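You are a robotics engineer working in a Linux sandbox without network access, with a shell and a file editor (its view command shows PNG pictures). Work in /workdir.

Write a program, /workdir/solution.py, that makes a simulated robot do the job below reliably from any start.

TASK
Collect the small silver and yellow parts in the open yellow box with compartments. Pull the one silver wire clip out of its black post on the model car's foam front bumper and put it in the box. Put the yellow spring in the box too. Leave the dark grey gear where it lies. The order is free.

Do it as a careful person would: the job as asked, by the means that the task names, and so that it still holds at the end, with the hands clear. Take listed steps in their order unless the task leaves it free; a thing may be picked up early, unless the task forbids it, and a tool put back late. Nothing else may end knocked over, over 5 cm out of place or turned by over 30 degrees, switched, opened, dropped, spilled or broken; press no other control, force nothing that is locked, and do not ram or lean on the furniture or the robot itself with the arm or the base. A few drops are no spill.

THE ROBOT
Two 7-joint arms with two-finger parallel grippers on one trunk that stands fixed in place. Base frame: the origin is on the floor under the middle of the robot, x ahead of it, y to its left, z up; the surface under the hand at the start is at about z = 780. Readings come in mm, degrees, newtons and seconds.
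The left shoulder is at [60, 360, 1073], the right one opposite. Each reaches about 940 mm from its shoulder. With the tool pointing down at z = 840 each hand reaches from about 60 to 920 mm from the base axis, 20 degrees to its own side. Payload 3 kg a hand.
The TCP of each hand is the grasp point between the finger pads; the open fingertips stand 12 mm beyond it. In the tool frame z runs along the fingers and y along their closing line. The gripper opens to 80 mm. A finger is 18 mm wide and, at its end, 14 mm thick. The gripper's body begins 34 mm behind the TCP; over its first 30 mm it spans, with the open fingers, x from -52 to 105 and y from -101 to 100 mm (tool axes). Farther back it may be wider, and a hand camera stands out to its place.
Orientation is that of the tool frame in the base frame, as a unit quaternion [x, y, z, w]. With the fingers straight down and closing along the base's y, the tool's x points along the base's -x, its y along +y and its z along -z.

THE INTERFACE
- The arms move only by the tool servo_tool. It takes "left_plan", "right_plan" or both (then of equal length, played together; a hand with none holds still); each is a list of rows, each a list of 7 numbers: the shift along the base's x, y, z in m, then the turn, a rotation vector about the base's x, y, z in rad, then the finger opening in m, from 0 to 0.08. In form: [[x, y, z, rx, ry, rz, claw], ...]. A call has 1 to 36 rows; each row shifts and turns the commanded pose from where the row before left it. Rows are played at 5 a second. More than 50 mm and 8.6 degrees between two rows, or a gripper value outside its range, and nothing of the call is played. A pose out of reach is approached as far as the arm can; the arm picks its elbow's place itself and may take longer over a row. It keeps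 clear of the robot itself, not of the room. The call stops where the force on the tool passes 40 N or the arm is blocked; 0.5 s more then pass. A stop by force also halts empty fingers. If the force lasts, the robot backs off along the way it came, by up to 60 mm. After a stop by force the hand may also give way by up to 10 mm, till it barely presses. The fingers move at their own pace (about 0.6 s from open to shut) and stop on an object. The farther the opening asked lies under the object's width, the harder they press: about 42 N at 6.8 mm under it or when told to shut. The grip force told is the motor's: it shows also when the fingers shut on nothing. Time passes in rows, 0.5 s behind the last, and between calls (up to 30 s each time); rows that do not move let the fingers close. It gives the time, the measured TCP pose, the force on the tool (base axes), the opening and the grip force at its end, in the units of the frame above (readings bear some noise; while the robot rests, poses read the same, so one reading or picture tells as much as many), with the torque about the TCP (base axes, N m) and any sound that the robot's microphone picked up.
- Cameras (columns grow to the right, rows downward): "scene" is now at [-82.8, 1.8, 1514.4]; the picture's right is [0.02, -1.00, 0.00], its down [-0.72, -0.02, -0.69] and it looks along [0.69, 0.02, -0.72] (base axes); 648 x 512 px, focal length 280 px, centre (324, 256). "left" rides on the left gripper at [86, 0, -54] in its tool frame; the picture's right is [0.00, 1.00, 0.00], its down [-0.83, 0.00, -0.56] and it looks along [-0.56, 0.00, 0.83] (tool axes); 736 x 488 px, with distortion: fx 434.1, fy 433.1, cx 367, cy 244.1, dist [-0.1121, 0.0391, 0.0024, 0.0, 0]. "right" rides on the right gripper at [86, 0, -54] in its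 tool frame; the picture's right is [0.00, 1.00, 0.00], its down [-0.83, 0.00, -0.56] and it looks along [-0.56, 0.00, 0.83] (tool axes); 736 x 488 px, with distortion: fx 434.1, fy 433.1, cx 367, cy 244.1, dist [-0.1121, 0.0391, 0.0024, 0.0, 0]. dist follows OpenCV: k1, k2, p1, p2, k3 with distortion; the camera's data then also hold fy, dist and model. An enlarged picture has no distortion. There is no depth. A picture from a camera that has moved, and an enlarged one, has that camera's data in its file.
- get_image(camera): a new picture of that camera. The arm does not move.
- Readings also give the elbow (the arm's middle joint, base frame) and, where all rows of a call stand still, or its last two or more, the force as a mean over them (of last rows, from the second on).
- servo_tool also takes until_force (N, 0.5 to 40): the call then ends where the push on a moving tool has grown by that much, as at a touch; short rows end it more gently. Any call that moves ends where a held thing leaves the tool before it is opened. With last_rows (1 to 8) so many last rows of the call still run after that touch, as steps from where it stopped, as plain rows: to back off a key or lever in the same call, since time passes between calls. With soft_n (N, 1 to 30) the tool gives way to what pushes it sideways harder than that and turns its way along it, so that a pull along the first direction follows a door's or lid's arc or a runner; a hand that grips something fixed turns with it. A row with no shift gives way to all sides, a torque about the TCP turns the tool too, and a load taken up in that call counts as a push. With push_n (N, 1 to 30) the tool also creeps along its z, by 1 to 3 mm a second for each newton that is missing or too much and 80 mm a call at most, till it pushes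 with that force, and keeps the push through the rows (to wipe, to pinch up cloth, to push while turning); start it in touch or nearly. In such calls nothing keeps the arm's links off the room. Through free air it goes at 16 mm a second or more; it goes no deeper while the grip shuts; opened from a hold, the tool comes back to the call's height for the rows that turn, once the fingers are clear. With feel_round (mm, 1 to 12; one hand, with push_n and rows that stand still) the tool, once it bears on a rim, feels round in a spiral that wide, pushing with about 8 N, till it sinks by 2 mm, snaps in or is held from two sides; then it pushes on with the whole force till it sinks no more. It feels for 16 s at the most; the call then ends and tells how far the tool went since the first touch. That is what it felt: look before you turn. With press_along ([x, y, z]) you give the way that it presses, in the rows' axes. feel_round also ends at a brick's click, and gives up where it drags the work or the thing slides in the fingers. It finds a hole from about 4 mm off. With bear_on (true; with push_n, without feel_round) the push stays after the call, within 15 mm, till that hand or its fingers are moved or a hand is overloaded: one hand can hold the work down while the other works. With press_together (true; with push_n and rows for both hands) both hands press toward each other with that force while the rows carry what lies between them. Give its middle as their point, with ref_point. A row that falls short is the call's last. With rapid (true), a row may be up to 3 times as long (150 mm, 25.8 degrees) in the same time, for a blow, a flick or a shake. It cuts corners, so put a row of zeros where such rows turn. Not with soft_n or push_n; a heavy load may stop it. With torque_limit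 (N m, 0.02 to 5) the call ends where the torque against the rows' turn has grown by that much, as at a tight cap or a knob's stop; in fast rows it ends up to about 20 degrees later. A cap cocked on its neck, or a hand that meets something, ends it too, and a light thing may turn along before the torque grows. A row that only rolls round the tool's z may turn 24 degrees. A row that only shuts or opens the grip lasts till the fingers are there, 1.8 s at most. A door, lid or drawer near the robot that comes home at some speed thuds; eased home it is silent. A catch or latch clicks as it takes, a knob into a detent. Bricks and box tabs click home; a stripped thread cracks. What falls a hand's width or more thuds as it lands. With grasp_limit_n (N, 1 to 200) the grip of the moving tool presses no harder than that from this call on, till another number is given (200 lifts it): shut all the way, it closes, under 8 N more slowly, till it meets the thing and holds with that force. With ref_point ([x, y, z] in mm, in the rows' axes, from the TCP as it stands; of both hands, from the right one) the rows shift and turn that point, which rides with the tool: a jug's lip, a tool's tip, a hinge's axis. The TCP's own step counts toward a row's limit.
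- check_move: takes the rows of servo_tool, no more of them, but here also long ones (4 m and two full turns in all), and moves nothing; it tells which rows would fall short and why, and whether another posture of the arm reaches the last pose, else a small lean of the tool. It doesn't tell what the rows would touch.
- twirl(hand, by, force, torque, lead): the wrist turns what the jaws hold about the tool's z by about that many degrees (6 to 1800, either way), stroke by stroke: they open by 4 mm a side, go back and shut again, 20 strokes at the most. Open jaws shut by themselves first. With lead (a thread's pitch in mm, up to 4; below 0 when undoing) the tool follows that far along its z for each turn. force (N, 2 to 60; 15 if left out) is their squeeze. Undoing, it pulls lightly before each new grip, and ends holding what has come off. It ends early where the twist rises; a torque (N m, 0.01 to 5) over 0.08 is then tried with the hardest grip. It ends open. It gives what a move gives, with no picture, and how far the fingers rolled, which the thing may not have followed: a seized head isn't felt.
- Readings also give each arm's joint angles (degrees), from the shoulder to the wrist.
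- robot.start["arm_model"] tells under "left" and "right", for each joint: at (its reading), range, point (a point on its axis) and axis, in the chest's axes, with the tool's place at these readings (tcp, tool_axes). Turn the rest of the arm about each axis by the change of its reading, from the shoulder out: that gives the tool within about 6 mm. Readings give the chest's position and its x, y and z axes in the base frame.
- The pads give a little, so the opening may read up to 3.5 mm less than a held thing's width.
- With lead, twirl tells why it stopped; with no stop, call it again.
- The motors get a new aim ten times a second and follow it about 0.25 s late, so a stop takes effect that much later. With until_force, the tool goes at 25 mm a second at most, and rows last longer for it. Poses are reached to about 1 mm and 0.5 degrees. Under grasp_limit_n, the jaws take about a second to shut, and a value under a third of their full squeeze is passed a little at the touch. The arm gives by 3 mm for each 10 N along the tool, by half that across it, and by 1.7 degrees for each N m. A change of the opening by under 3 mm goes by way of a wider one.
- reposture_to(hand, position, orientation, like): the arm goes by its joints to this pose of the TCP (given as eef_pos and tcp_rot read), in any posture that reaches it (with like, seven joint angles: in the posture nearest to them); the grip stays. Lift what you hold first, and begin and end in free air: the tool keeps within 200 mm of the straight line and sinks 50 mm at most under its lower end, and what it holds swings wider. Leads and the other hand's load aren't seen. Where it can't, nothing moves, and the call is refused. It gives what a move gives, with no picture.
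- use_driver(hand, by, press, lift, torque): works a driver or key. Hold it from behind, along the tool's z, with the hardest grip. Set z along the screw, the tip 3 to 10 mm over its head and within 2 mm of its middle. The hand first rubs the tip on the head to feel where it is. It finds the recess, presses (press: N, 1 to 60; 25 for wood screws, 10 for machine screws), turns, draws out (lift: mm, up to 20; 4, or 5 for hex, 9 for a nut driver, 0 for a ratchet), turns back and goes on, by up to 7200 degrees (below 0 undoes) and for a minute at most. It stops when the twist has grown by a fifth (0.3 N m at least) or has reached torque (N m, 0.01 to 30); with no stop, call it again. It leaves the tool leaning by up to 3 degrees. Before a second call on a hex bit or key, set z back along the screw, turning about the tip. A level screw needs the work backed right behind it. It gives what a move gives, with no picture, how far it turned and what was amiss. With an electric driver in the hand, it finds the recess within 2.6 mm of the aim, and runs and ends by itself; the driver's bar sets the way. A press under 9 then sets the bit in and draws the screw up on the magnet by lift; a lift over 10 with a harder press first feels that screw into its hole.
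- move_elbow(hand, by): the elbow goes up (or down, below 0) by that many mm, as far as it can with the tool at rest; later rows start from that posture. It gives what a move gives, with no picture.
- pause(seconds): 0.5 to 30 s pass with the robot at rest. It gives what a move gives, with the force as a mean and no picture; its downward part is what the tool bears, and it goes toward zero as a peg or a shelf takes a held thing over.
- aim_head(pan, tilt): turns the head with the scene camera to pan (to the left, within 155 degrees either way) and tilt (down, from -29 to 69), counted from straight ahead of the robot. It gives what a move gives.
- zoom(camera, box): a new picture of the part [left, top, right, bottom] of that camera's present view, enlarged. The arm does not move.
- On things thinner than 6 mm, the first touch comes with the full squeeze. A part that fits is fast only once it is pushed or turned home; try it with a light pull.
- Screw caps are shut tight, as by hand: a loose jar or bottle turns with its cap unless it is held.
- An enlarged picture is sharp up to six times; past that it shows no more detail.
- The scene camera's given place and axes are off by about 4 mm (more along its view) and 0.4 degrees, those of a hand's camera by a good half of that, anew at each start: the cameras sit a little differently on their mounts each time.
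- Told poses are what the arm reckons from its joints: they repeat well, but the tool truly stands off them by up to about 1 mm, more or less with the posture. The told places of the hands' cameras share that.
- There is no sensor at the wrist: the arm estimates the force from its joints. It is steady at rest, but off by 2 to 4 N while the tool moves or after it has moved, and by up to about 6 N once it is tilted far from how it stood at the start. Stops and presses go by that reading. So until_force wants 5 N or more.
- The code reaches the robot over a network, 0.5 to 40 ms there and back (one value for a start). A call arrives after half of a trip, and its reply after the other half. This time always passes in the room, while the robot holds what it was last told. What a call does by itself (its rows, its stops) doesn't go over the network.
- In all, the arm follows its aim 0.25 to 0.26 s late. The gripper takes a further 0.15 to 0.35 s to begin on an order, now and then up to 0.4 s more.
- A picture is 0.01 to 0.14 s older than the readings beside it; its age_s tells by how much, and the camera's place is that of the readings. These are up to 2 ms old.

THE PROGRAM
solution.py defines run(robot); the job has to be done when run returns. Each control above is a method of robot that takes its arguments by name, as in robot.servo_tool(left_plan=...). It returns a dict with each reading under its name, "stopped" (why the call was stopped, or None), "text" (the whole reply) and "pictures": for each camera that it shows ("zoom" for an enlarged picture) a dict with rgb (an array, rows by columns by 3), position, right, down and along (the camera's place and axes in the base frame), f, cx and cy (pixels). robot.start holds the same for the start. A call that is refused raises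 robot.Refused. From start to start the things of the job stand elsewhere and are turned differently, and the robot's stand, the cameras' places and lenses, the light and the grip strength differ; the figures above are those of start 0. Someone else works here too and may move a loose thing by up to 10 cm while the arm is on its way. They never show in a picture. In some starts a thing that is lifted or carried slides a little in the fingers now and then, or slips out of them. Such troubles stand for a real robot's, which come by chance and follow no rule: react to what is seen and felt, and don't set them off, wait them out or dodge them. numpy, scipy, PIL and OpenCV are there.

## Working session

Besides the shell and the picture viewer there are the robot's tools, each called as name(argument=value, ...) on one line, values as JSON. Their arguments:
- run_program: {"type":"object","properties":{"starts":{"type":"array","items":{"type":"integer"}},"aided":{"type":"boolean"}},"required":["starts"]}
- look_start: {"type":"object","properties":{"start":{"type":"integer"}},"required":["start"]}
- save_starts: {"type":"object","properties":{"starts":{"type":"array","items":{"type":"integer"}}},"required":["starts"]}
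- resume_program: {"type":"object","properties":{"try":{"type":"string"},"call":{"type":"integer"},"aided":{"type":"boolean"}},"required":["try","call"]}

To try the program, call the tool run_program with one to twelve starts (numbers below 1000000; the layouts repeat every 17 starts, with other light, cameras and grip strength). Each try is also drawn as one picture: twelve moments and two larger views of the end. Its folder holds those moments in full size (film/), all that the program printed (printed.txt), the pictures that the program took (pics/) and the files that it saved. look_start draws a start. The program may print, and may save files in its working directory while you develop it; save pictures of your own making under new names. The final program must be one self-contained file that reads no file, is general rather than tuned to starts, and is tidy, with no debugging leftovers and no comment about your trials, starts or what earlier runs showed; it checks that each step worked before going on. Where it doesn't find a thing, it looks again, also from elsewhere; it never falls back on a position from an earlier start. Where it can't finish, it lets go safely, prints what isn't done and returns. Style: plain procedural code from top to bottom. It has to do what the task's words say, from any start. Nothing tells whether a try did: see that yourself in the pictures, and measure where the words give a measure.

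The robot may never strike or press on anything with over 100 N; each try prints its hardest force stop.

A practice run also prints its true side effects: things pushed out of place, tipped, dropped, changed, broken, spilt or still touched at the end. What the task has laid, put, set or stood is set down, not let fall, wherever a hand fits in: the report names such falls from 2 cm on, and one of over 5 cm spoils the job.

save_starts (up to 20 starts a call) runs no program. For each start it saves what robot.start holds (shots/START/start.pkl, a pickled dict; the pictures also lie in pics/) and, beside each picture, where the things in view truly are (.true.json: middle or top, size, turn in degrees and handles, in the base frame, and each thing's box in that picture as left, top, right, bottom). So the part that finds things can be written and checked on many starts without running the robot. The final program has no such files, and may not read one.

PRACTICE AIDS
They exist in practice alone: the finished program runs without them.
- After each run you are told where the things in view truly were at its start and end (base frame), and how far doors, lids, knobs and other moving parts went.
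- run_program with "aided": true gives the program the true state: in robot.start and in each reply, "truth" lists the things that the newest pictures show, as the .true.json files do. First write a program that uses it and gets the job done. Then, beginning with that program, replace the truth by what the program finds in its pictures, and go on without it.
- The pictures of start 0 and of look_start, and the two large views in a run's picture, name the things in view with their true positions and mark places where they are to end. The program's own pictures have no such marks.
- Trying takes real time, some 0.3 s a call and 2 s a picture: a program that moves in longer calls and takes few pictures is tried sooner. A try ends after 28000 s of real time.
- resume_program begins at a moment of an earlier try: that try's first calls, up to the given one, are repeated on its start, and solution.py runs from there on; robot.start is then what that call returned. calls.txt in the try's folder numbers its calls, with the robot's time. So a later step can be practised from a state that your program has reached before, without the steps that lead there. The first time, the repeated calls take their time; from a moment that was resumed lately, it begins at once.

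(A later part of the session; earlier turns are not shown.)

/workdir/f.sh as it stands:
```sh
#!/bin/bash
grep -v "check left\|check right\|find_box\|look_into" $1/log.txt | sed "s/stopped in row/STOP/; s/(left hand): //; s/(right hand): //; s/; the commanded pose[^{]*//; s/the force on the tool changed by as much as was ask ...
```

run_program(starts=[21,22,37], aided=true)

```text
start 21: the program ran to its end; ended at 338 s after 259 calls; force stops 0; side effects: none; picture: runs/038_start21/film.png
truly, at the start (base frame, mm): front left body pad middle [790.0, 187.0, 922.0], turned to -0.0 degrees (shut -12.0, open 12.0); body clip middle [786.0, 187.0, 912.0], turned -90.0 degrees; parts tray middle [344.0, -124.0, 795.0], turned -2.0 degrees; shock spring middle [520.0, -110.0, 802.0], turned -90.0 degrees; rear left body pad middle [750.0, -284.0, 955.0], turned to -0.0 degrees (shut -12.0, open 12.0); rear left wheel nut middle [700.0, -226.0, 880.0], turned -90.0 degrees; front left wheel nut middle [700.0, 104.0, 880.0], turned -90.0 degrees; rear left wheel hub middle [712.0, -226.0, 880.0], turned to 0.0 degrees (shut 0.0, open 360.0); rear left wheel middle [722.0, -226.0, 880.0], turned -90.0 degrees; front left wheel hub middle [712.0, 104.0, 880.0], turned to -0.0 degrees (shut 0.0, open 360.0); rear left tyre warmer middle [721.0, -226.0, 879.0], turned -90.0 degrees; front left wheel middle [722.0, 104.0, 880.0], turned -90.0 degrees; front left tyre warmer middle [722.0, 104.0, 879.0], turned -90.0 degrees; front left steering knuckle middle [732.0, 104.0, 882.0], turned to 0.0 degrees (shut -18.0, open 18.0); leaf crumb middle [671.0, 200.0, 784.0], turned -112.0 degrees; dusting brush middle [730.0, 390.0, 791.0], turned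 -4.0 degrees
truly, at the end (base frame, mm): front left body pad middle [790.0, 187.0, 922.0], turned to -3.1 degrees (shut -12.0, open 12.0); body clip middle [593.0, 331.0, 781.0], turned -152.0 degrees; parts tray middle [344.0, -124.0, 795.0], turned -2.0 degrees; shock spring middle [520.0, -110.0, 802.0], turned -90.0 degrees; leaf crumb middle [671.0, 200.0, 784.0], turned -112.0 degrees; front left wheel nut middle [700.0, 104.0, 880.0], turned -90.0 degrees; front left wheel hub middle [712.0, 104.0, 880.0], turned to -0.0 degrees (shut 0.0, open 360.0); front left wheel middle [722.0, 104.0, 880.0], turned -90.0 degrees; front left tyre warmer middle [722.0, 104.0, 879.0], turned -90.0 degrees; front left steering knuckle middle [732.0, 104.0, 882.0], turned to 0.0 degrees (shut -18.0, open 18.0); plastic shaving middle [776.0, 221.0, 784.0], turned -140.0 degrees; dusting brush middle [730.0, 390.0, 791.0], turned -4.0 degrees; sponge middle [710.0, 510.0, 796.0]; motor fan rotor middle [779.0, 0.0, 876.0], turned to 0.0 degrees (shut 0.0, open 360.0); front right body pad middle [910.0, 187.0, 922.0], turned to -0.0 degrees (shut -12.0, open 12.0); front left warmer lead middle [841.0, 31.0, 787.0]
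truly, parts that move: front left body pad turns from -12 (shut) to 12 (open) degrees: -0 at the start, -3.1 to -0 on the way, -3.1 at the end; rear left body pad turns from -12 (shut) to 12 (open) degrees: -0 at the start, -0 to -0 on the way, -0 at the end; rear left wheel hub turns from 0 (shut) to 360 (open) degrees: 0 at the start, 0 to 0 on the way, 0 at the end; front left wheel hub turns from 0 (shut) to 360 (open) degrees: -0 at the start, -0 to -0 on the way, -0 at the end; front left steering knuckle turns from -18 (shut) to 18 (open) degrees: 0 at the start, 0 to 0 on the way, 0 at the end; left battery strap turns from 0 (shut) to 100 (open) degrees: -0 at the start, -0 to -0 on the way, -0 at the end; motor fan rotor turns from 0 (shut) to 360 (open) degrees: 0 at the start, 0 to 0 on the way, 0 at the end; middle body pad turns from -4 (shut) to 44 (open) degrees: -0 at the start, -0 to -0 on the way, -0 at the end

start 22: the program ran to its end; ended at 329 s after 259 calls; force stops 0; side effects: none; picture: runs/038_start22/film.png
truly, at the start (base frame, mm): front left body pad middle [790.0, 137.0, 922.0], turned to -0.0 degrees (shut -12.0, open 12.0); body clip middle [786.0, 137.0, 912.0], turned -90.0 degrees; parts tray middle [342.0, -80.0, 795.0], turned -154.0 degrees; shock spring middle [520.0, -160.0, 802.0], turned -90.0 degrees; rear left body pad middle [750.0, -334.0, 955.0], turned to -0.0 degrees (shut -12.0, open 12.0); rear left wheel nut middle [700.0, -276.0, 880.0], turned -90.0 degrees; rear left wheel hub middle [711.0, -276.0, 880.0], turned to 0.0 degrees (shut 0.0, open 360.0); rear left wheel middle [722.0, -276.0, 880.0], turned -90.0 degrees; rear left tyre warmer middle [721.0, -276.0, 879.0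], turned -90.0 degrees; front left wheel nut middle [700.0, 54.0, 880.0], turned -90.0 degrees; front left wheel hub middle [712.0, 54.0, 880.0], turned to -0.0 degrees (shut 0.0, open 360.0); black battery plug middle [788.0, -104.0, 888.0], turned -90.0 degrees; front left wheel middle [722.0, 54.0, 880.0], turned -90.0 degrees; left battery strap middle [803.0, -165.0, 881.0], turned to -0.0 degrees (shut 0.0, open 100.0); front left tyre warmer middle [722.0, 54.0, 879.0], turned -90.0 degrees; pinion gear middle [460.0, -260.0, 787.0], turned -90.0 degrees
truly, at the end (base frame, mm): front left body pad middle [790.0, 137.0, 922.0], turned to 0.4 degrees (shut -12.0, open 12.0); body clip middle [597.0, 287.0, 781.0], turned -172.0 degrees; parts tray middle [342.0, -80.0, 795.0], turned -154.0 degrees; shock spring middle [520.0, -160.0, 802.0], turned -90.0 degrees; leaf crumb middle [671.0, 150.0, 784.0], turned -112.0 degrees; front left wheel nut middle [700.0, 54.0, 880.0], turned -90.0 degrees; front left wheel hub middle [712.0, 54.0, 880.0], turned to -0.0 degrees (shut 0.0, open 360.0); front left wheel middle [722.0, 54.0, 880.0], turned -90.0 degrees; front left tyre warmer middle [722.0, 54.0, 879.0], turned -90.0 degrees; front left steering knuckle middle [732.0, 54.0, 882.0], turned to 0.0 degrees (shut -18.0, open 18.0); dusting brush middle [730.0, 340.0, 791.0], turned -4.0 degrees; sponge middle [710.0, 460.0, 796.0]; motor fan rotor middle [779.0, -50.0, 876.0], turned to 0.0 degrees (shut 0.0, open 360.0); front right body pad middle [910.0, 137.0, 922.0], turned to -0.0 degrees (shut -12.0, open 12.0); front left warmer lead middle [841.0, -19.0, 787.0]; model race car middle [846.0, -97.0, 949.0], turned -90.0 degrees
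truly, parts that move: front left body pad turns from -12 (shut) to 12 (open) degrees: -0 at the start, -0 to 0.4 on the way, 0.4 at the end; rear left body pad turns from -12 (shut) to 12 (open) degrees: -0 at the start, -0 to -0 on the way, -0 at the end; rear left wheel hub turns from 0 (shut) to 360 (open) degrees: 0 at the start, 0 to 0 on the way, 0 at the end; front left wheel hub turns from 0 (shut) to 360 (open) degrees: -0 at the start, -0 to -0 on the way, -0 at the end; left battery strap turns from 0 (shut) to 100 (open) degrees: -0 at the start, -0 to -0 on the way, -0 at the end; motor fan rotor turns from 0 (shut) to 360 (open) degrees: 0 at the start, 0 to 0 on the way, 0 at the end; front left steering knuckle turns from -18 (shut) to 18 (open) degrees: 0 at the start, 0 to 0 on the way, 0 at the end; front right body pad turns from -12 (shut) to 12 (open) degrees: -0 at the start, -0 to -0 on the way, -0 at the end

start 37: the program ran to its end; ended at 275 s after 232 calls; force stops 0; side effects: none; picture: runs/038_start37/film.png
truly, at the start (base frame, mm): front left body pad middle [840.0, 137.0, 922.0], turned to -0.0 degrees (shut -12.0, open 12.0); parts tray middle [416.0, -99.0, 795.0], turned -144.0 degrees; shock spring middle [570.0, -160.0, 802.0], turned -90.0 degrees; rear left wheel nut middle [750.0, -276.0, 880.0], turned -90.0 degrees; rear left wheel hub middle [761.0, -276.0, 880.0], turned to 0.0 degrees (shut 0.0, open 360.0); rear left body pad middle [800.0, -334.0, 955.0], turned to -0.0 degrees (shut -12.0, open 12.0); rear left wheel middle [772.0, -276.0, 880.0], turned -90.0 degrees; rear left tyre warmer middle [771.0, -276.0, 879.0], turned -90.0 degrees; pinion gear middle [510.0, -260.0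, 787.0], turned -90.0 degrees; dry grass stalk middle [697.0, -348.0, 784.0], turned -112.0 degrees; leaf crumb middle [765.0, -246.0, 784.0], turned -112.0 degrees; leaf crumb middle [771.0, -287.0, 784.0], turned -112.0 degrees; left battery strap middle [853.0, -165.0, 881.0], turned to -0.0 degrees (shut 0.0, open 100.0); front left wheel nut middle [750.0, 54.0, 880.0], turned -90.0 degrees; dusting brush middle [780.0, 340.0, 791.0], turned -4.0 degrees; black battery plug middle [838.0, -104.0, 888.0], turned -90.0 degrees
truly, at the end (base frame, mm): front left body pad middle [840.0, 137.0, 922.0], turned to -1.1 degrees (shut -12.0, open 12.0); body clip middle [367.0, -104.0, 785.0], turned 37.0 degrees; parts tray middle [416.0, -99.0, 795.0], turned -144.0 degrees; shock spring middle [570.0, -160.0, 802.0], turned -90.0 degrees; socket screw middle [390.0, -105.0, 786.0], turned 17.0 degrees; socket screw middle [366.0, -126.0, 786.0], turned -128.0 degrees; pinion gear middle [510.0, -260.0, 787.0], turned -90.0 degrees; front left wheel nut middle [750.0, 54.0, 880.0], turned -90.0 degrees; rear left tyre warmer middle [771.0, -276.0, 879.0], turned -90.0 degrees; front left wheel hub middle [762.0, 54.0, 880.0], turned to -0.0 degrees (shut 0.0, open 360.0); front left wheel middle [772.0, 54.0, 880.0], turned -90.0 degrees; front left tyre warmer middle [772.0, 54.0, 879.0], turned -90.0 degrees; front left steering knuckle middle [782.0, 54.0, 882.0], turned to 0.0 degrees (shut -18.0, open 18.0); motor fan rotor middle [829.0, -50.0, 876.0], turned to 0.0 degrees (shut 0.0, open 360.0); left battery strap middle [853.0, -165.0, 881.0], turned to -0.0 degrees (shut 0.0, open 100.0); battery pack middle [853.0, -170.0, 867.0], turned -90.0 degrees
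truly, parts that move: front left body pad turns from -12 (shut) to 12 (open) degrees: -0 at the start, -1.2 to -0 on the way, -1.1 at the end; rear left wheel hub turns from 0 (shut) to 360 (open) degrees: 0 at the start, 0 to 0 on the way, 0 at the end; rear left body pad turns from -12 (shut) to 12 (open) degrees: -0 at the start, -0 to -0 on the way, -0 at the end; left battery strap turns from 0 (shut) to 100 (open) degrees: -0 at the start, -0 to -0 on the way, -0 at the end; motor fan rotor turns from 0 (shut) to 360 (open) degrees: 0 at the start, 0 to 0 on the way, 0 at the end; front left wheel hub turns from 0 (shut) to 360 (open) degrees: -0 at the start, -0 to -0 on the way, -0 at the end; front left steering knuckle turns from -18 (shut) to 18 (open) degrees: 0 at the start, 0 to 0 on the way, 0 at the end; car power button slides from 0 (shut) to 2 (open) mm: -0 at the start, -0 to -0 on the way, -0 at the end
```

```bash
cd /workdir && for s in 21 22 37; do echo == $s; grep 'CASE\|RES\|left the tool' runs/038_start$s/log.txt | sed "s/np.int64//g; s/'//g; s/  */ /g" | cut -c1-150; done
```

```text
== 21
CASE laid [-98.8 223.8 781. ] (-168.0, 81) offcar 163
RES [-2.7 -1.4] 0.82 left ((0, 0), 23, , gap, 0.0, dz, (0.9)) False [-99.8 226.8 781. ] (-162.0, 81)
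RES [-2.1 -0.8] 0.82 left ((180, 0), 23, , gap, 0.0, dz, (3.7)) False [-100.8 226.8 781. ] (-162.0, 81)
RES [-2.7 -1.2] 0.75 left ((0, 0), 23, , gap, 0.0, dz, (4.2)) False [-100.8 226.8 781. ] (-162.0, 81)
RES [-1.9 0. ] 0.84 left ((180, 0), 23, , gap, 0.0, dz, (3.9)) False [-100.8 226.8 781. ] (-162.0, 81)
RES [-1.9 0. ] 0.79 left ((15, 0), 31, , gap, 0.0, dz, (4.1)) False [-101.8 226.8 781. ] (-162.0, 81)
RES [-1.9 -0.6] 0.89 left ((345, 0), 31, , gap, 0.0, dz, (4.2)) False [-102.8 226.8 781. ] (-164.0, 81)
RES [-1.9 -0.5] 0.87 left ((30, 0), 37, , gap, 0.0, dz, (3.8)) False [-105.8 227.8 781. ] (-152.0, 81)
== 22
CASE laid [-104.2 226.2 781. ] (-178.0, 81) offcar 169
RES [0.1 1. ] 0.91 left ((0, 0), 23, , gap, 0.0, dz, (3.4)) False [-104.2 226.2 781. ] (-176.0, 81)
RES [0.9 1.4] 0.9 left ((180, 0), 23, , gap, 0.0, dz, (3.1)) False [-104.2 226.2 781. ] (-176.0, 81)
RES [0.5 1. ] 0.91 left ((0, 0), 23, , gap, 0.0, dz, (3.6)) False [-102.2 226.2 781. ] (-170.0, 81)
RES [0.1 1.4] 0.9 left ((180, 0), 23, , gap, 0.0, dz, (3.1)) False [-102.2 226.2 781. ] (-170.0, 81)
RES [0.1 1.4] 0.91 left ((15, 0), 31, , gap, 0.0, dz, (3.6)) False [-101.2 227.2 781. ] (-168.0, 81)
RES [0.4 1.5] 0.91 left ((345, 0), 31, , gap, 0.0, dz, (3.7)) False [-102.2 227.2 781. ] (-173.0, 81)
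RES [0.2 2. ] 0.91 left ((165, 0), 31, , gap, 0.0, dz, (3.0)) False [-102.2 233.2 781. ] (-172.0, 81)
== 37
CASE laid [-97.5 183.2 782. ] (-141.0, 87) offcar 134
RES [-0.3 -1. ] 0.91 left ((0, 0), 23, , gap, 0.0, dz, (0.3)) True [-96.5 183.2 862. ] (-140.0, 87)
CASE laid [-98.5 213.2 782. ] (-157.0, 86) offcar 155
RES [-0.5 -1.9] 0.86 left ((0, 0), 23, , gap, 0.0, dz, (0.3)) True [-98.5 212.2 862. ] (-157.0, 86)
CASE laid [-98.5 140.2 782. ] (164.0, 74) offcar 111
RES [-1.9 1.1] 0.77 left ((180, 0), 23, , gap, 0.2, dz, (0.7)) True [-99.5 141.2 862. ] (165.0, 73)
CASE laid [-56.5 116.2 784. ] (39.0, 81) offcar 63
RES [ 0.5 -1. ] 0.97 left ((180, 0), 23, , gap, 0.0, dz, (0.6)) True [-56.5 116.2 863. ] (37.0, 80)
RES in box True [ 367. -104. 785.]
```

```bash
cd /workdir && wc -l src/*.py && cat build.sh mk.sh && cat src/p1_head.py src/p2_motion.py
```

```text
   63 src/p1_head.py
  127 src/p2_motion.py
  123 src/p3_camera.py
  317 src/p4_find.py
  602 src/p5_task.py
 1232 total
#!/bin/bash
cat src/p*.py > m.py
if [ "$1" = final ]; then cp m.py solution.py; else cat m.py shim.py > solution.py; fi
python3 -c "import m"
#!/bin/bash
# practice: library + shim + an experiment file
cat src/p*.py > m.py; cat m.py "$1" shim.py > solution.py; python3 -m py_compile solution.py
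"""Put the body clip of the model car and the yellow spring into the parts box.

Lengths are in mm and angles in degrees, in the base frame unless a comment says otherwise.
"""
from itertools import product

import cv2
import numpy as np
from scipy import ndimage, optimize
from scipy.spatial.transform import Rotation

BENCH = 780.0
UP = np.array([0.0, 0.0, 1.0])
SIDE = {"left": 1, "right": -1}
SHOULDER = {"left": np.array([60.0, 360.0, 1073.0]), "right": np.array([60.0, -360.0, 1073.0])}
ARM_REACH = 800.0                       # from the shoulder, level, with the fingers down on the bench
FINGERTIP = 12.0                        # beyond the TCP

# One half of a hand as boxes (low corner, high corner) in tool axes; a finger's y counts from its pad.
HAND_BOXES = np.array([[[-20, 0, -108], [20, 101, -34]], [[-52, 0, -84], [-28, 17, -44]],
                       [[20, 0, -98], [75, 8, -68]], [[75, 0, -84], [104, 17, -49]],
                       [[-46, 0, -200], [46, 100, -106]]])
FINGER_BOXES = np.array([[[-9, 0, -6], [9, 14, 12]], [[-11, 0, -20], [11, 22, -6]], [[-12, 0, -34], [12, 26, -20]]])

# The car, in its own axes from its near front hub: x across it away from the robot, y to its front.
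WHEEL_HEIGHT = BENCH + 100.0            # hub of a car that is on its stand
WHEELBASE = 330.0
MAT, BUMPER_TOP = BENCH + 3.0, BENCH + 102.0
MAT_CORNERS = np.array([[-100.0, -600.0], [400.0, 310.0]])
LOOP_FROM_HUB = np.array([76.5, 83.0, 32.5])
# One side of the clip's loop, from its tip to its neck, counted from the loop's middle.
HALF_LOOP = np.array([[-5.6, 0.0, -1.8], [-4.2, 1.9, -1.35], [-2.2, 3.45, -0.7], [0.0, 4.3, 0.0],
                      [2.2, 3.95, 0.7], [4.0, 2.9, 1.3], [6.0, 1.5, 1.9]])
# The whole clip, from the end of its wavy leg round the loop to the end of its straight leg.
CLIP_WIRE = np.array([[13.6, -3.8, -0.7], [9.8, -2.3, -0.1], [4.0, -4.0, 0.7], [-2.5, -1.2, 1.6], [-9.0, -4.1, 0.0],
                      [-12.3, -2.6, -0.9], [-14.4, -0.2, -1.4], [-12.3, 2.3, -0.9], [-8.7, 4.2, 0.0],
                      [-2.2, 1.6, 1.6], [-1.2, 0.7, 1.4], [15.5, 0.2, -1.4]])
# Where it shows no wire: inside its loop and beyond its ends.
CLIP_BLANKS = np.array([[-8.5, 0, 0]] + [[x, y, -1] for x in (-19, 20) for y in (-3, -1.5, 0, 1.5)])
# The two ways it can lie: roll, tilt, and where along it the wire then stands high enough for a tilted pad.
CLIP_RESTS = ((0, 0, -3), (180, -12, 9))
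SURE, LIKELY = 0.65, 0.55               # matches of shapes: one that leaves no doubt, one that bears out a belief

# The box, in its own axes: x along its length.
BOX_HALF = np.array([80.0, 63.7])
BOX_FLOOR, BOX_RIM = BENCH + 3.5, BENCH + 31.0
DIVIDERS = np.array([[[-80, -1], [80, -1]], [[-47, -64], [-47, -1]], [[0, -64], [0, -1]],
                     [[-27.5, -1], [-27.5, 64]], [[25, -1], [25, 64]]])

SPRING_RADIUS, SPRING_LENGTH = 11.0, 45.0

CLIP_PITCH = 12.0                       # the fingertips lean in under the pad on the post
CLIP_GRIP = np.array([-5.0, 0.0, 6.5])  # the loop's middle, in tool axes
CARRY_HEIGHT, HIGH_OVER_CAR = BENCH + 95.0, BENCH + 210.0

# For each part: its length and width, those of the piece that the pads can catch, where along it they go, how far
# over the ground the fingertips take it when it lies, the squeeze in N, and the openings that show that it is held.
# A lying clip is taken gently by the ends of its legs, which are flat but too thin to show in the opening.
CLIP = {"size": (31, 9), "catch": (12, 6), "grip_at": 12, "tips": 0, "squeeze": 5, "held": (-1, 13)}
SPRING = {"size": (45, 22), "catch": (45, 22), "grip_at": 0, "tips": 6, "squeeze": 15, "held": (15, 27)}
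LOOP = {"squeeze": 10, "held": (0.5, 13)}

state = {}


# ---------------------------------------------------------------- moving

def turned(yaw):
    return Rotation.from_euler("z", yaw, degrees=True)


def tool(yaw, pitch=0.0):
    """Fingers down, their tips leaning ahead by pitch, and the whole turned by yaw."""
    return turned(yaw) * Rotation.from_euler("y", 180.0 - pitch, degrees=True)


def tool_pose(hand):
    now = state["now"]
    return np.array(now[hand + "_eef_pos"], float), Rotation.from_quat(now[hand + "_tcp_rot"])


def tool_angles(hand):
    """The present yaw, counted on from the last one asked for, and the pitch."""
    rotation = tool_pose(hand)[1]
    across = rotation.apply([0, 1, 0])
    yaw = np.degrees(np.arctan2(-across[0], across[1]))
    yaw += 360 * np.round((state["yaw"][hand] - yaw) / 360)
    fingers = (turned(-yaw) * rotation).apply([0, 0, 1])
    return yaw, np.degrees(np.arctan2(fingers[0], -fingers[2]))


def bearing(hand, point):
    """The direction from the shoulder to a point: the yaw at which the wrist is least twisted."""
    way = np.asarray(point[:2]) - SHOULDER[hand][:2]
    return np.degrees(np.arctan2(way[1], way[0]))


def reachable_yaw(hand, point, yaw):
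    """The same direction as a yaw, counted so that it lies in the wrist's range."""
    middle = bearing(hand, point) - 45 * SIDE[hand]
    return middle + (yaw - middle + 180) % 360 - 180


def plan_rows(hand, goals, step, turn_step, eased):
    """Rows that lead the tool through goals, each a (position, yaw, pitch)."""
    position, rotation = tool_pose(hand)
    before = np.r_[position, tool_angles(hand)]
    rows = []
    for goal in goals:
        after = np.r_[goal[0], goal[1], goal[2]]
        change = after - before
        count = max(np.linalg.norm(change[:3]) / step, np.linalg.norm(change[3:]) / turn_step)
        shares = np.linspace(0, 1, int(count * (1.5 if eased else 1)) + 2)[1:]
        for share in shares * shares * (3 - 2 * shares) if eased else shares:
            at = before + share * change
            aim = tool(at[3], at[4])
            turn = (aim * rotation.inv()).as_rotvec()
            rows.append([*((at[:3] - position) / 1000), *turn, state["opening"][hand] / 1000])
            position, rotation = at[:3], aim
        before = after
    return [[float(value) for value in row] for row in rows]


def in_reach(hand, *goals):
    rows = plan_rows(hand, goals, 80.0, 20.0, False)
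    try:
        return "fall short" not in state["robot"].check_move(**{hand + "_plan": rows})["text"]
    except state["robot"].Refused:
        return False


def move(hand, position, yaw, pitch=0.0, step=45.0, **options):
    """Go straight to a pose, by at most step a row. Tells whether the tool got there."""
    rows = plan_rows(hand, [(position, yaw, pitch)], step, 7.5, "until_force" not in options)
    for first in range(0, len(rows), 36):
        state["now"] = state["robot"].servo_tool(**{hand + "_plan": rows[first:first + 36]}, **options)
        state["yaw"][hand] += np.degrees(sum(row[5] for row in rows[first:first + 36]))
        if state["now"]["stopped"]:
            break
    state["yaw"][hand] = tool_angles(hand)[0]
    return not state["now"]["stopped"] and np.linalg.norm(tool_pose(hand)[0] - position) < 4


def shift(hand, by, step=45.0, **options):
    return move(hand, tool_pose(hand)[0] + by, *tool_angles(hand), step, **options)


def set_fingers(hand, opening, **options):
    state["opening"][hand] = opening
    rows = [[0, 0, 0, 0, 0, 0, opening / 1000]] * 5
    state["now"] = state["robot"].servo_tool(**{hand + "_plan": rows}, **options)


def rise(hand, height, step=45.0):
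    below = height - tool_pose(hand)[0][2]
    return below < 3 or shift(hand, below * UP, step)


def gap(hand):
    return state["now"][hand + "_width"]


def push(hand):
    return np.array(state["now"][hand + "_wrist_force"], float)


def holds(hand, part):
    slipped = "left the tool" in (state["now"]["stopped"] or "")
    return state["opening"][hand] == 0 and part["held"][0] < gap(hand) < part["held"][1] and not slipped


def park(hand):
    """Lift the hand clear of the work and take it out to its own side."""
    if hand is not None and rise(hand, HIGH_OVER_CAR):
        move(hand, np.array([380.0, 560.0 * SIDE[hand], BENCH + 300]), 0.0)
    state["working"] = None


def take_hand(*places):
    """The hand to work at these places with: the one at work if it reaches them easily, else the nearer."""
    far = {hand: max(np.linalg.norm(SHOULDER[hand][:2] - place[:2]) for place in places) for hand in SIDE}
    hand = state["working"] if far.get(state["working"], np.inf) < 730 else min(far, key=far.get)
    return work_with(hand)


def work_with(hand):
    if state["working"] != hand:
        park(state["working"])
    state["working"] = hand
    return hand
```

```bash
cd /workdir && cat src/p3_camera.py src/p4_find.py
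```

```text
# ---------------------------------------------------------------- cameras

def project(camera, points):
    offset = np.asarray(points, float) - camera["position"]
    depth = np.maximum(offset @ camera["along"], 1.0)
    x, y = offset @ camera["right"] / depth, offset @ camera["down"] / depth
    if "dist" in camera:
        k1, k2, p1, p2, k3 = camera["dist"]
        r = x * x + y * y
        gain = 1 + r * (k1 + r * (k2 + r * k3))
        x, y = (x * gain + 2 * p1 * x * y + p2 * (r + 2 * x * x),
                y * gain + 2 * p2 * x * y + p1 * (r + 2 * y * y))
    return np.stack([camera["cx"] + camera["f"] * x, camera["cy"] + camera.get("fy", camera["f"]) * y], -1)


def on_level(picture, pixels, height):
    """Where the rays of an enlarged picture's pixels meet a level plane."""
    pixels = np.asarray(pixels, float)
    rays = (picture["along"] + (pixels[..., :1] - picture["cx"]) / picture["f"] * picture["right"]
            + (pixels[..., 1:] - picture["cy"]) / picture["f"] * picture["down"])
    return picture["position"] + rays * (height - picture["position"][2]) / np.minimum(rays[..., 2:], -0.01)


def pixels_per_mm(picture, point):
    return picture["f"] / max((np.asarray(point) - picture["position"]) @ picture["along"], 1.0)


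def sample(image, pixels, outside=0.0):
    return ndimage.map_coordinates(image, [pixels[..., 1], pixels[..., 0]], order=1, cval=outside)


def scale_at_middle(picture, height):
    return pixels_per_mm(picture, on_level(picture, np.array(picture["rgb"].shape[1::-1]) / 2, height))


def log_brightness(picture, blur):
    return np.log(cv2.GaussianBlur(picture["rgb"].astype(np.float32).mean(2), (0, 0), blur) + 10)


def from_above(picture, middle, reach, fine):
    """A level square round a point, at fine cells a mm: where each cell lies, and its colour."""
    axis = np.arange(-reach, reach + 0.01, 1 / fine)
    places = middle + np.stack(np.meshgrid(axis, axis, [0], indexing="ij"), -1)[:, :, 0]
    blur = max(0.6 * pixels_per_mm(picture, middle) / fine, 0.3)
    rgb = cv2.GaussianBlur(picture["rgb"].astype(np.float32), (0, 0), blur)
    pixels = project(picture, places).astype(np.float32)
    return places, cv2.remap(rgb, pixels, None, cv2.INTER_LINEAR, borderMode=cv2.BORDER_REPLICATE)


def grid_search(score, start, stages):
    """Maximise a score of many candidates at once, over ever finer grids of (reach, step)."""
    best = np.asarray(start, float)
    for reach, step in stages:
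        axes = [np.arange(-r, r + step / 2, step) for r in np.broadcast_to(reach, best.shape)]
        candidates = best + np.stack(np.meshgrid(*axes, indexing="ij"), -1).reshape(-1, len(best))
        scores = np.concatenate([score(part) for part in np.array_split(candidates, len(candidates) // 8000 + 1)])
        best = candidates[scores.argmax()]
    return best, scores.max()


def moved_camera(camera, rotation, offset):
    axes = {name: rotation.apply(camera[name]) for name in ("right", "down", "along")}
    return {**camera, **axes, "position": rotation.apply(camera["position"]) + offset}


def calibrate(hand, picture):
    """Find how a hand's camera truly sits, from the edges between the black pads and the white fingers."""
    position, rotation = tool_pose(hand)
    mount = moved_camera(picture, rotation.inv(), -rotation.inv().apply(position))
    half = state["now"][hand + "_width"] / 2
    edges = []                          # a point on an edge and a step to its white side, in tool axes
    for side in (-1, 1):
        edges += [((8.8, side * (half + 9.55), z), (0, side * 0.3, 0)) for z in np.linspace(-5.1, 8, 14)]
        edges += [((8.8, side * (half + y), -5.7), (0, 0, -0.3)) for y in np.linspace(8.65, 9.25, 4)]
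        edges += [((x, side * (half + 8.35), -5.7), (0, side * 0.3, 0)) for x in np.linspace(7.8, -6, 14)]
    points, steps = np.array(edges).transpose(1, 0, 2)
    light = log_brightness(picture, 0.7)

    def contrast(errors):
        at = points - errors[:, None]
        return (sample(light, project(mount, at + steps), 4) - sample(light, project(mount, at - steps), 4)).mean(1)

    error, score = grid_search(contrast, np.zeros(3), [((8, 6, 9), 0.5), (1.0, 0.1)])
    state["mount"][hand] = mount
    state["mount_error"][hand] = error if score > 0.3 else np.zeros(3)
    return score > 0.3


def corners(centre, half):
    signs = np.array([[x, y, z] for x in (-1, 1) for y in (-1, 1) for z in (-1, 1)])
    return np.asarray(centre) + signs * np.asarray(half)


def look(name, points):
    """An enlarged picture that takes in the points, as far as the camera sees them."""
    if name == "scene":
        camera, error = state["scene"], np.zeros(3)
    else:
        state["now"] = state["robot"].pause(seconds=0.5)
        position, rotation = tool_pose(name)
        error = rotation.apply(state["mount_error"][name])
        camera = moved_camera(state["mount"][name], rotation, position + error)
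    whole = np.array(camera["rgb"].shape[1::-1])
    pixels = np.clip(project(camera, points), 0, whole)
    size = whole * np.clip((np.ptp(pixels, axis=0) / whole).max(), 1 / 6, 1)
    corner = np.clip((pixels.min(0) + pixels.max(0) - size) / 2, 0, whole - size)
    box = [int(value) for value in (*corner, *(corner + size))]
    picture = state["robot"].zoom(camera=name, box=box)["pictures"]["zoom"]
    return {**picture, "position": picture["position"] + error, "camera": name}


def view_position(hand, target, yaw, pitch, distance, slant):
    """Where the TCP stands for its camera to see a target from a distance, slant degrees off plumb."""
    ray = tool(yaw, slant).apply([0, 0, 1])
    return np.asarray(target) - distance * ray - tool(yaw, pitch).apply(state["mount"][hand]["position"])


def aim_head(pan):
    state["now"] = state["robot"].aim_head(pan=pan, tilt=48)
    state["scene"] = state["robot"].get_image(camera="scene")["pictures"]["scene"]
    state["pan"] = pan


# ---------------------------------------------------------------- finding the car and its clip

def wheel_contrast(picture, light, hubs, yaw, white, black):
    """How evenly the rings of a white wheel stand out from the rings of its black tyre."""
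    angles = np.radians(np.arange(0, 360, 20))
    spokes = turned(yaw).apply(np.c_[0 * angles, np.cos(angles), np.sin(angles)])
    hubs = np.c_[hubs, np.full(len(hubs), WHEEL_HEIGHT)][:, None]
    rings = [sample(light, project(picture, hubs + radius * spokes), 4) for radius in (*white, *black)]
    contrast = np.mean(rings[:len(white)], 0) - np.max(rings[len(white):], 0)
    return contrast.mean(1) - 0.5 * contrast.std(1)


def fit_wheel(picture, guess, yaw, reach):
    """The hub of a wheel that is within reach of a guess, or None."""
    scale = pixels_per_mm(picture, [*guess[:2], WHEEL_HEIGHT])
    soft, sharp = log_brightness(picture, 2 * scale), log_brightness(picture, max(0.6 * scale, 0.5))
    hub, score = grid_search(lambda hubs: wheel_contrast(picture, soft, hubs, yaw, (24, 33, 41), (50, 54)),
                             guess[:2], [(reach, 2)])
    hub, _ = grid_search(lambda hubs: wheel_contrast(picture, sharp, hubs, yaw, (42.5,), (46.5,)), hub, [(5, 0.25)])
    return np.r_[hub, WHEEL_HEIGHT] if score > 0.4 else None


def find_car(picture):
    """The front hub and the yaw of the car, from the two wheels on its near side, or None."""
    light = log_brightness(picture, 1.0)
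    places = np.stack(np.meshgrid(np.arange(450, 1000, 4.0), np.arange(-700, 700, 4.0), indexing="ij"), -1)
    scores = np.max([[wheel_contrast(picture, light, row, yaw, (24, 33, 41), (50, 54)) for row in places]
                     for yaw in (-25, 0, 25)], 0)
    peaks = (scores == ndimage.maximum_filter(scores, 15)) & (scores > 0.3)
    wheels = list(zip(places[peaks], scores[peaks]))
    pairs = [(front_score + rear_score, *front, *rear) for front, front_score in wheels for rear, rear_score in wheels
             if front[1] - rear[1] > WHEELBASE / 2 and abs(np.linalg.norm(front - rear) - WHEELBASE) < 20]
    if not pairs:
        return None
    front, rear = np.reshape(max(pairs)[1:], (2, 2))
    yaw = np.degrees(np.arctan2(rear[0] - front[0], front[1] - rear[1]))
    front, rear = fit_wheel(picture, front, yaw, 8), fit_wheel(picture, rear, yaw, 8)
    if front is None or rear is None:
        return None
    return {"hub": front, "yaw": np.degrees(np.arctan2(rear[0] - front[0], front[1] - rear[1]))}


def along_line(points, count):
    """Points spread evenly along a broken line."""
    length = np.r_[0, np.cumsum(np.linalg.norm(np.diff(points, axis=0), axis=1))]
    return np.stack([np.interp(np.linspace(0, length[-1], count), length, axis) for axis in points.T], -1)


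def wire_contrast(picture, wire, near):
    """A function that tells how much brighter than its two sides the wire is, for many places of it."""
    scale = pixels_per_mm(picture, near)
    light = log_brightness(picture, 0.2 * scale)
    tangent = np.gradient(project(picture, near + wire), axis=0)
    across = tangent[:, ::-1] * [scale, -scale] / np.linalg.norm(tangent, axis=1, keepdims=True)

    def contrast(places):
        pixels = project(picture, places[:, None] + wire)
        left, right, *middle = [sample(light, pixels + across * by, 4) for by in (-1.15, 1.15, -0.3, 0.3)]
        middle = np.mean(middle, 0)
        return (np.tanh(2 * (middle - left)) + np.tanh(2 * (middle - right))).mean(1) / 2

    return contrast


def fit_loop(pictures, guess, yaw, reach):
    """The middle of the clip's loop, where its shape matches in all the pictures, or None."""
    shape = along_line(np.vstack([HALF_LOOP[:0:-1] * [1, -1, 1], HALF_LOOP]), 30)
    fits = []
    for roll in (0, -45, 45, -90, 90):
        wire = Rotation.from_euler("xz", [roll, yaw], degrees=True).apply(shape)
        views = [wire_contrast(picture, wire, guess) for picture in pictures]
        fits.append(grid_search(lambda places: np.mean([view(places) for view in views], 0),
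                                guess, [(reach, 0.6), (1.2, 0.15)]))
    loop, score = max(fits, key=lambda fit: fit[1])
    return loop if score > 0.3 else None


def thin_lines(image, fine):
    """For each of eight directions, where a thin line runs that is brighter or darker than both its sides."""
    def moved(by):
        return cv2.warpAffine(image, np.c_[np.eye(2), by * fine], image.shape[1::-1], borderMode=cv2.BORDER_REPLICATE)

    brightness = cv2.blur(image.mean(2), (15, 15)) + 15
    lines = []
    for angle in np.radians(np.arange(0, 180, 22.5)):
        along, across = np.array([[np.sin(angle), np.cos(angle)], [np.cos(angle), -np.sin(angle)]])
        left, middle, right = [np.mean([moved(side * across + step * along) for step in (-1, 0, 1)], 0)
                               for side in (-1.5, 0, 1.5)]
        stands_out = np.maximum(middle - np.maximum(left, right), np.minimum(left, right) - middle).max(2)
        lines.append(cv2.dilate(np.tanh(15 * np.maximum(stands_out / brightness - 0.03, 0)), disc(1)))
    return np.array(lines)


def match_clip(picture, middle, reach, allowed):
    """The likeliest poses of a lying clip within reach of a point and where allowed(places) is true."""
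    fine, border = 2.5, 55
    places, image = from_above(picture, middle, reach + border / fine, fine)
    places = places[border:-border, border:-border]
    lines = thin_lines(image, fine)
    evidence = np.log(lines + 0.08)
    clutter = cv2.blur(lines.mean(0), (90, 90))[border:-border, border:-border] + ~allowed(places)
    lean = (middle - picture["position"])[:2] / (picture["position"][2] - middle[2])
    size, count = len(places), 48
    shape = np.vstack([along_line(CLIP_WIRE, count), CLIP_BLANKS])
    scores, rests = np.full((size, size), -1.0), np.zeros((size, size, 2))
    for (roll, tilt, high_at), yaw in product(CLIP_RESTS, range(0, 360, 6)):
        points = Rotation.from_euler("xyz", [roll, tilt, yaw], degrees=True).apply(shape)
        points = points[:, :2] + (points[:, 2:] - points[:count, 2].min() + 0.6) * lean
        ways = np.round(np.arctan2(*np.gradient(points[:count], axis=0).T[::-1]) / (np.pi / 8)).astype(int) % 8
        cells = np.clip(np.round(points * fine).astype(int) + border, 0, 2 * border)
        wire = sum(evidence[way, i:i + size, j:j + size] for way, (i, j) in zip(ways, cells))
        stray = np.max([lines[round(yaw / 22.5) % 8, i:i + size, j:j + size] for i, j in cells[count:]], 0)
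        score = np.exp(wire / count) - 0.3 * stray - clutter
        rests[score > scores] = yaw, high_at
        scores = np.maximum(scores, score)
    peaks = scores == ndimage.maximum_filter(scores, 2 * border)
    poses = [{"at": place, "yaw": yaw, "high_at": high_at, "match": score}
             for score, place, (yaw, high_at) in zip(scores[peaks], places[peaks], rests[peaks])]
    return sorted(poses, key=lambda pose: -pose["match"])


def find_lying_clip(picture, middle, reach, allowed):
    """The pose of the clip, where a likely place also matches it in the closest view, or None."""
    found = []
    for likely in match_clip(picture, middle, reach, allowed)[:3]:
        if likely["match"] > 0.4 and not any(pose["match"] > SURE for pose in found):
            place = np.r_[likely["at"][:2], middle[2] if middle[2] > MAT else ground_at(likely["at"])]
            pose = match_clip(look(picture["camera"], corners(place, [24, 24, 3])), place, 8, allowed)[0]
            found.append({**pose, "match": max(pose["match"], (pose["match"] + likely["match"]) / 2)})
    return max((pose for pose in found if pose["match"] > 0.46), key=lambda pose: pose["match"], default=None)


def clip_on_bench(picture, middle, reach):
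    """The pose of the clip, if it lies round a point of the bench, or of the bumper if the point is that high."""
    bumper, *others = [hull_mask(picture, project(picture, part)) for part in car_parts()]
    shown = bumper if middle[2] > MAT else 1 - np.max([bumper, *others], 0)
    return find_lying_clip(picture, middle, reach,
                           lambda places: (sample(shown, project(picture, places)) > 0) & (off_box(places) > 0))


def clip_in_box(picture, least_match):
    middle = np.r_[state["box"][:2], BOX_FLOOR]
    pose = find_lying_clip(picture, middle, 95, lambda places: off_box(places) == 0)
    return pose is not None and pose["match"] > least_match


# ---------------------------------------------------------------- finding the box and the spring

def yellowness(picture):
    red, green, blue = cv2.GaussianBlur(picture["rgb"].astype(np.float32), (0, 0), 0.8).transpose(2, 0, 1)
    return (np.minimum(red, green) - blue) / (np.maximum(red, green) + 20)


def disc(radius):
    return cv2.getStructuringElement(cv2.MORPH_ELLIPSE, (2 * max(int(round(radius)), 1) + 1,) * 2)


def patches(mask):
    """The pixels of each connected patch of a mask, the largest first."""
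    labels, _ = ndimage.label(mask, np.ones((3, 3)))
    found = ndimage.value_indices(labels, ignore_value=0).values()
    return sorted((np.c_[columns, rows] for rows, columns in found), key=len, reverse=True)


def hull_mask(picture, pixels):
    mask = np.zeros(picture["rgb"].shape[:2], np.uint8)
    hull = cv2.convexHull(np.clip(pixels, -5000, 5000).astype(np.float32))
    return cv2.fillConvexPoly(mask, np.round(hull * 8).astype(np.int32), 1, shift=3)


def fit_outline(picture, mask, shape, guesses, hidden=None):
    """Move shape(pose) till its outline lies on the mask's. Gives the pose and the share that matches."""
    scale = pixels_per_mm(picture, shape(guesses[0]).mean(0))
    distance = ndimage.distance_transform_edt(mask == 0) - ndimage.distance_transform_edt(mask)
    distance[[0, 1, -2, -1]] = distance[:, [0, 1, -2, -1]] = np.nan
    if hidden is not None:
        distance[hidden] = np.nan
    tolerance = scale + 1.0

    def misses(pose):
        hull = cv2.convexHull(project(picture, shape(pose)).astype(np.float32))[:, 0]
        miss = sample(distance, along_line(np.vstack([hull, hull[:1]]), 120), np.nan)
        miss = miss[np.isfinite(miss)]
        if len(miss) < 45:
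            return np.array([50.0])
        blurred_out = np.clip(np.median(miss), -2, 0)
        return (miss - blurred_out) / tolerance

    fits = []
    for guess in guesses:
        simplex = np.vstack([guess, guess + 4 * np.eye(len(guess))])
        fits.append(optimize.minimize(lambda pose: np.log1p((2 * misses(pose)) ** 2).mean(), guess,
                                      method="Nelder-Mead", options={"initial_simplex": simplex, "xatol": 0.05}))
    pose = min(fits, key=lambda fit: fit.fun).x
    return pose, np.mean(np.abs(misses(pose)) < 1)


def in_base(pose, points, height):
    """Points given in the axes of a thing that stands at (x, y, yaw), in the base frame."""
    points = np.asarray(points, float)
    cos, sin = np.cos(np.radians(pose[2])), np.sin(np.radians(pose[2]))
    flat = pose[:2] + points @ np.array([[cos, sin], [-sin, cos]])
    return np.concatenate([flat, np.full_like(flat[..., :1], height)], -1)


def in_own_axes(pose, points):
    cos, sin = np.cos(np.radians(pose[2])), np.sin(np.radians(pose[2]))
    return (np.asarray(points)[..., :2] - pose[:2]) @ np.array([[cos, -sin], [sin, cos]])


def box_shape(box):
    angles = np.radians(np.arange(7.5, 360, 15))
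    ring = np.c_[np.cos(angles), np.sin(angles)]
    rim, foot = (np.sign(ring) * (BOX_HALF - inset - 8) + 8 * ring for inset in (0, 3.5))
    return np.vstack([in_base(box, rim, BOX_RIM - 0.5), in_base(box, foot, BENCH)])


def divider_edges(picture, box):
    """How sharply the tops of the short dividers show where a box so placed has them."""
    light = log_brightness(picture, 0.3 * pixels_per_mm(picture, [*box[:2], BOX_RIM]))
    tops = np.array([along_line(ends, 20)[3:-3] for ends in DIVIDERS[1:]])
    band = tops[..., None, :] + np.outer(np.linspace(-2.2, 2.2, 9), [1, 0])
    return np.ptp(sample(light, project(picture, in_base(box, band, BOX_RIM - 1))), axis=-1).mean()


def find_box(picture, guess=None):
    """The box's x, y and yaw, or None. With a guess, a part of the box in view is enough."""
    scale = scale_at_middle(picture, BENCH)
    mask = cv2.morphologyEx((yellowness(picture) > 0.3).astype(np.uint8), cv2.MORPH_OPEN, disc(2.5 * scale))
    for pixels in patches(mask)[:3]:
        solid = np.zeros_like(mask)
        solid[pixels[:, 1], pixels[:, 0]] = 1
        solid = ndimage.binary_fill_holes(cv2.morphologyEx(solid, cv2.MORPH_CLOSE, disc(4 * scale)))
        flat = on_level(picture, pixels[::7], (BENCH + BOX_RIM) / 2)[:, :2]
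        middle, sides, angle = cv2.minAreaRect(flat.astype(np.float32))
        if not 80 < max(sides) < 280:
            continue
        guesses = [np.r_[middle, angle + turn] for turn in (0, 90)] if guess is None else [guess]
        box, match = fit_outline(picture, solid, box_shape, guesses)
        if match > (0.6 if guess is None else 0.45):
            ways = [box, box + [0, 0, 180]] if guess is None else [box]
            return max(ways, key=lambda way: divider_edges(picture, way))
    return None


def spring_shape(pose, ground):
    """Points round the two ends of a spring that stands at (x, y) or lies at (x, y, yaw)."""
    angles = np.radians(np.arange(0, 360, 15))
    ends = np.array([[SPRING_RADIUS * np.cos(angle), SPRING_RADIUS * np.sin(angle), end * (SPRING_LENGTH / 2 - 0.5)]
                     for angle in angles for end in (-1, 1)])
    if len(pose) == 2:
        return ends + [*pose, ground + SPRING_LENGTH / 2]
    return turned(pose[2]).apply(ends[:, ::-1]) + [*pose[:2], ground + SPRING_RADIUS]


def fit_springs(picture, mask, ground, hidden=None):
    """Each patch of a mask that has a spring's size, as (how its outline matches, pose), the best first."""
    closed = cv2.morphologyEx(mask.astype(np.uint8), cv2.MORPH_CLOSE, disc(2.5 * scale_at_middle(picture, ground)))
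    found = []
    for pixels in patches(closed)[:12]:
        solid = hull_mask(picture, pixels)
        middle = on_level(picture, np.argwhere(solid).mean(0)[::-1], ground + 17)
        if not 250 < solid.sum() / pixels_per_mm(picture, middle) ** 2 < 2000:
            continue
        fits = [fit_outline(picture, solid, lambda pose: spring_shape(pose, ground), guesses, hidden)
                for guesses in ([middle[:2]], [np.r_[middle[:2], yaw] for yaw in (0, 60, 120)])]
        pose, match = max(fits, key=lambda fit: fit[1] + 0.05 * (len(fit[0]) == 2))
        found.append((match, pose))
    return sorted(found, key=lambda fit: -fit[0])


def springs_outside_box(picture):
    scale = scale_at_middle(picture, BENCH)
    box = hull_mask(picture, project(picture, box_shape(state["box"])))
    mask = yellowness(picture) > np.interp(scale, (0.6, 2.0), (0.08, 0.22))
    mask &= cv2.dilate(box, disc(3 * scale + 1)) == 0
    return fit_springs(picture, mask, BENCH, cv2.dilate(box, disc(4 * scale + 3)) > 0)


def spring_on_bench(picture, middle, reach):
    """The pose of the spring, if it stands or lies outside the box within reach of a point."""
    for match, pose in springs_outside_box(picture):
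        if match > 0.72 and np.abs(pose[:2] - middle[:2]).max() < reach:
            yaw = pose[2] if len(pose) == 3 else None
            return {"at": np.r_[pose[:2], ground_at(pose)], "yaw": yaw, "high_at": 0, "match": match}
    return None


def spring_in_box(picture):
    """Whether the box holds a patch as wide as the spring that is redder than its own yellow."""
    places, image = from_above(picture, np.r_[state["box"][:2], BOX_RIM], 105, 1.0)
    red, green, blue = np.log(image + 10).transpose(2, 0, 1)
    redness, depth = red - green, green - blue
    inside = (np.abs(in_own_axes(state["box"], places)) < BOX_HALF - 4).all(-1) & (depth > 0.3)
    usual = np.polyval(np.polyfit(depth[inside], redness[inside], 1), depth)
    redder = (inside & (redness > usual + 0.05)).astype(np.float32)
    window = disc(SPRING_RADIUS).astype(np.float32)
    return cv2.filter2D(redder, -1, window / window.sum()).max() > 0.25


def other_things(picture, middle):
    """Points of what else lies round a point and stands out from the bluish ground, but is not yellow."""
    places, image = from_above(picture, np.r_[middle[:2], BENCH + 10], 110, 1.0)
    red, green, blue = np.log(image + 10).transpose(2, 0, 1)
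    light, warmth = image.mean(2), np.maximum(red, green) - blue
    dark = light < 0.6 * cv2.morphologyEx(light, cv2.MORPH_CLOSE, disc(22))
    bright = (light > 1.6 * cv2.morphologyEx(light, cv2.MORPH_OPEN, disc(26))) & (off_mat(places) < -8)
    yellow = cv2.dilate((np.minimum(red, green) > blue + 0.3).astype(np.uint8), disc(5))
    mask = (((dark | bright) & (warmth > -0.25)) | (warmth > 0.1)) & (yellow == 0)
    mask = cv2.morphologyEx(mask.astype(np.uint8), cv2.MORPH_CLOSE, disc(3))
    for part in car_parts():
        mask[sample(cv2.dilate(hull_mask(picture, project(picture, part)), disc(12)), project(picture, places)) > 0] = 0
    mask = cv2.dilate(cv2.erode(mask, disc(7)), disc(9))
    points = places[::3, ::3][mask[::3, ::3] > 0]
    return np.vstack([points - 4 * UP, points + 8 * UP])
```

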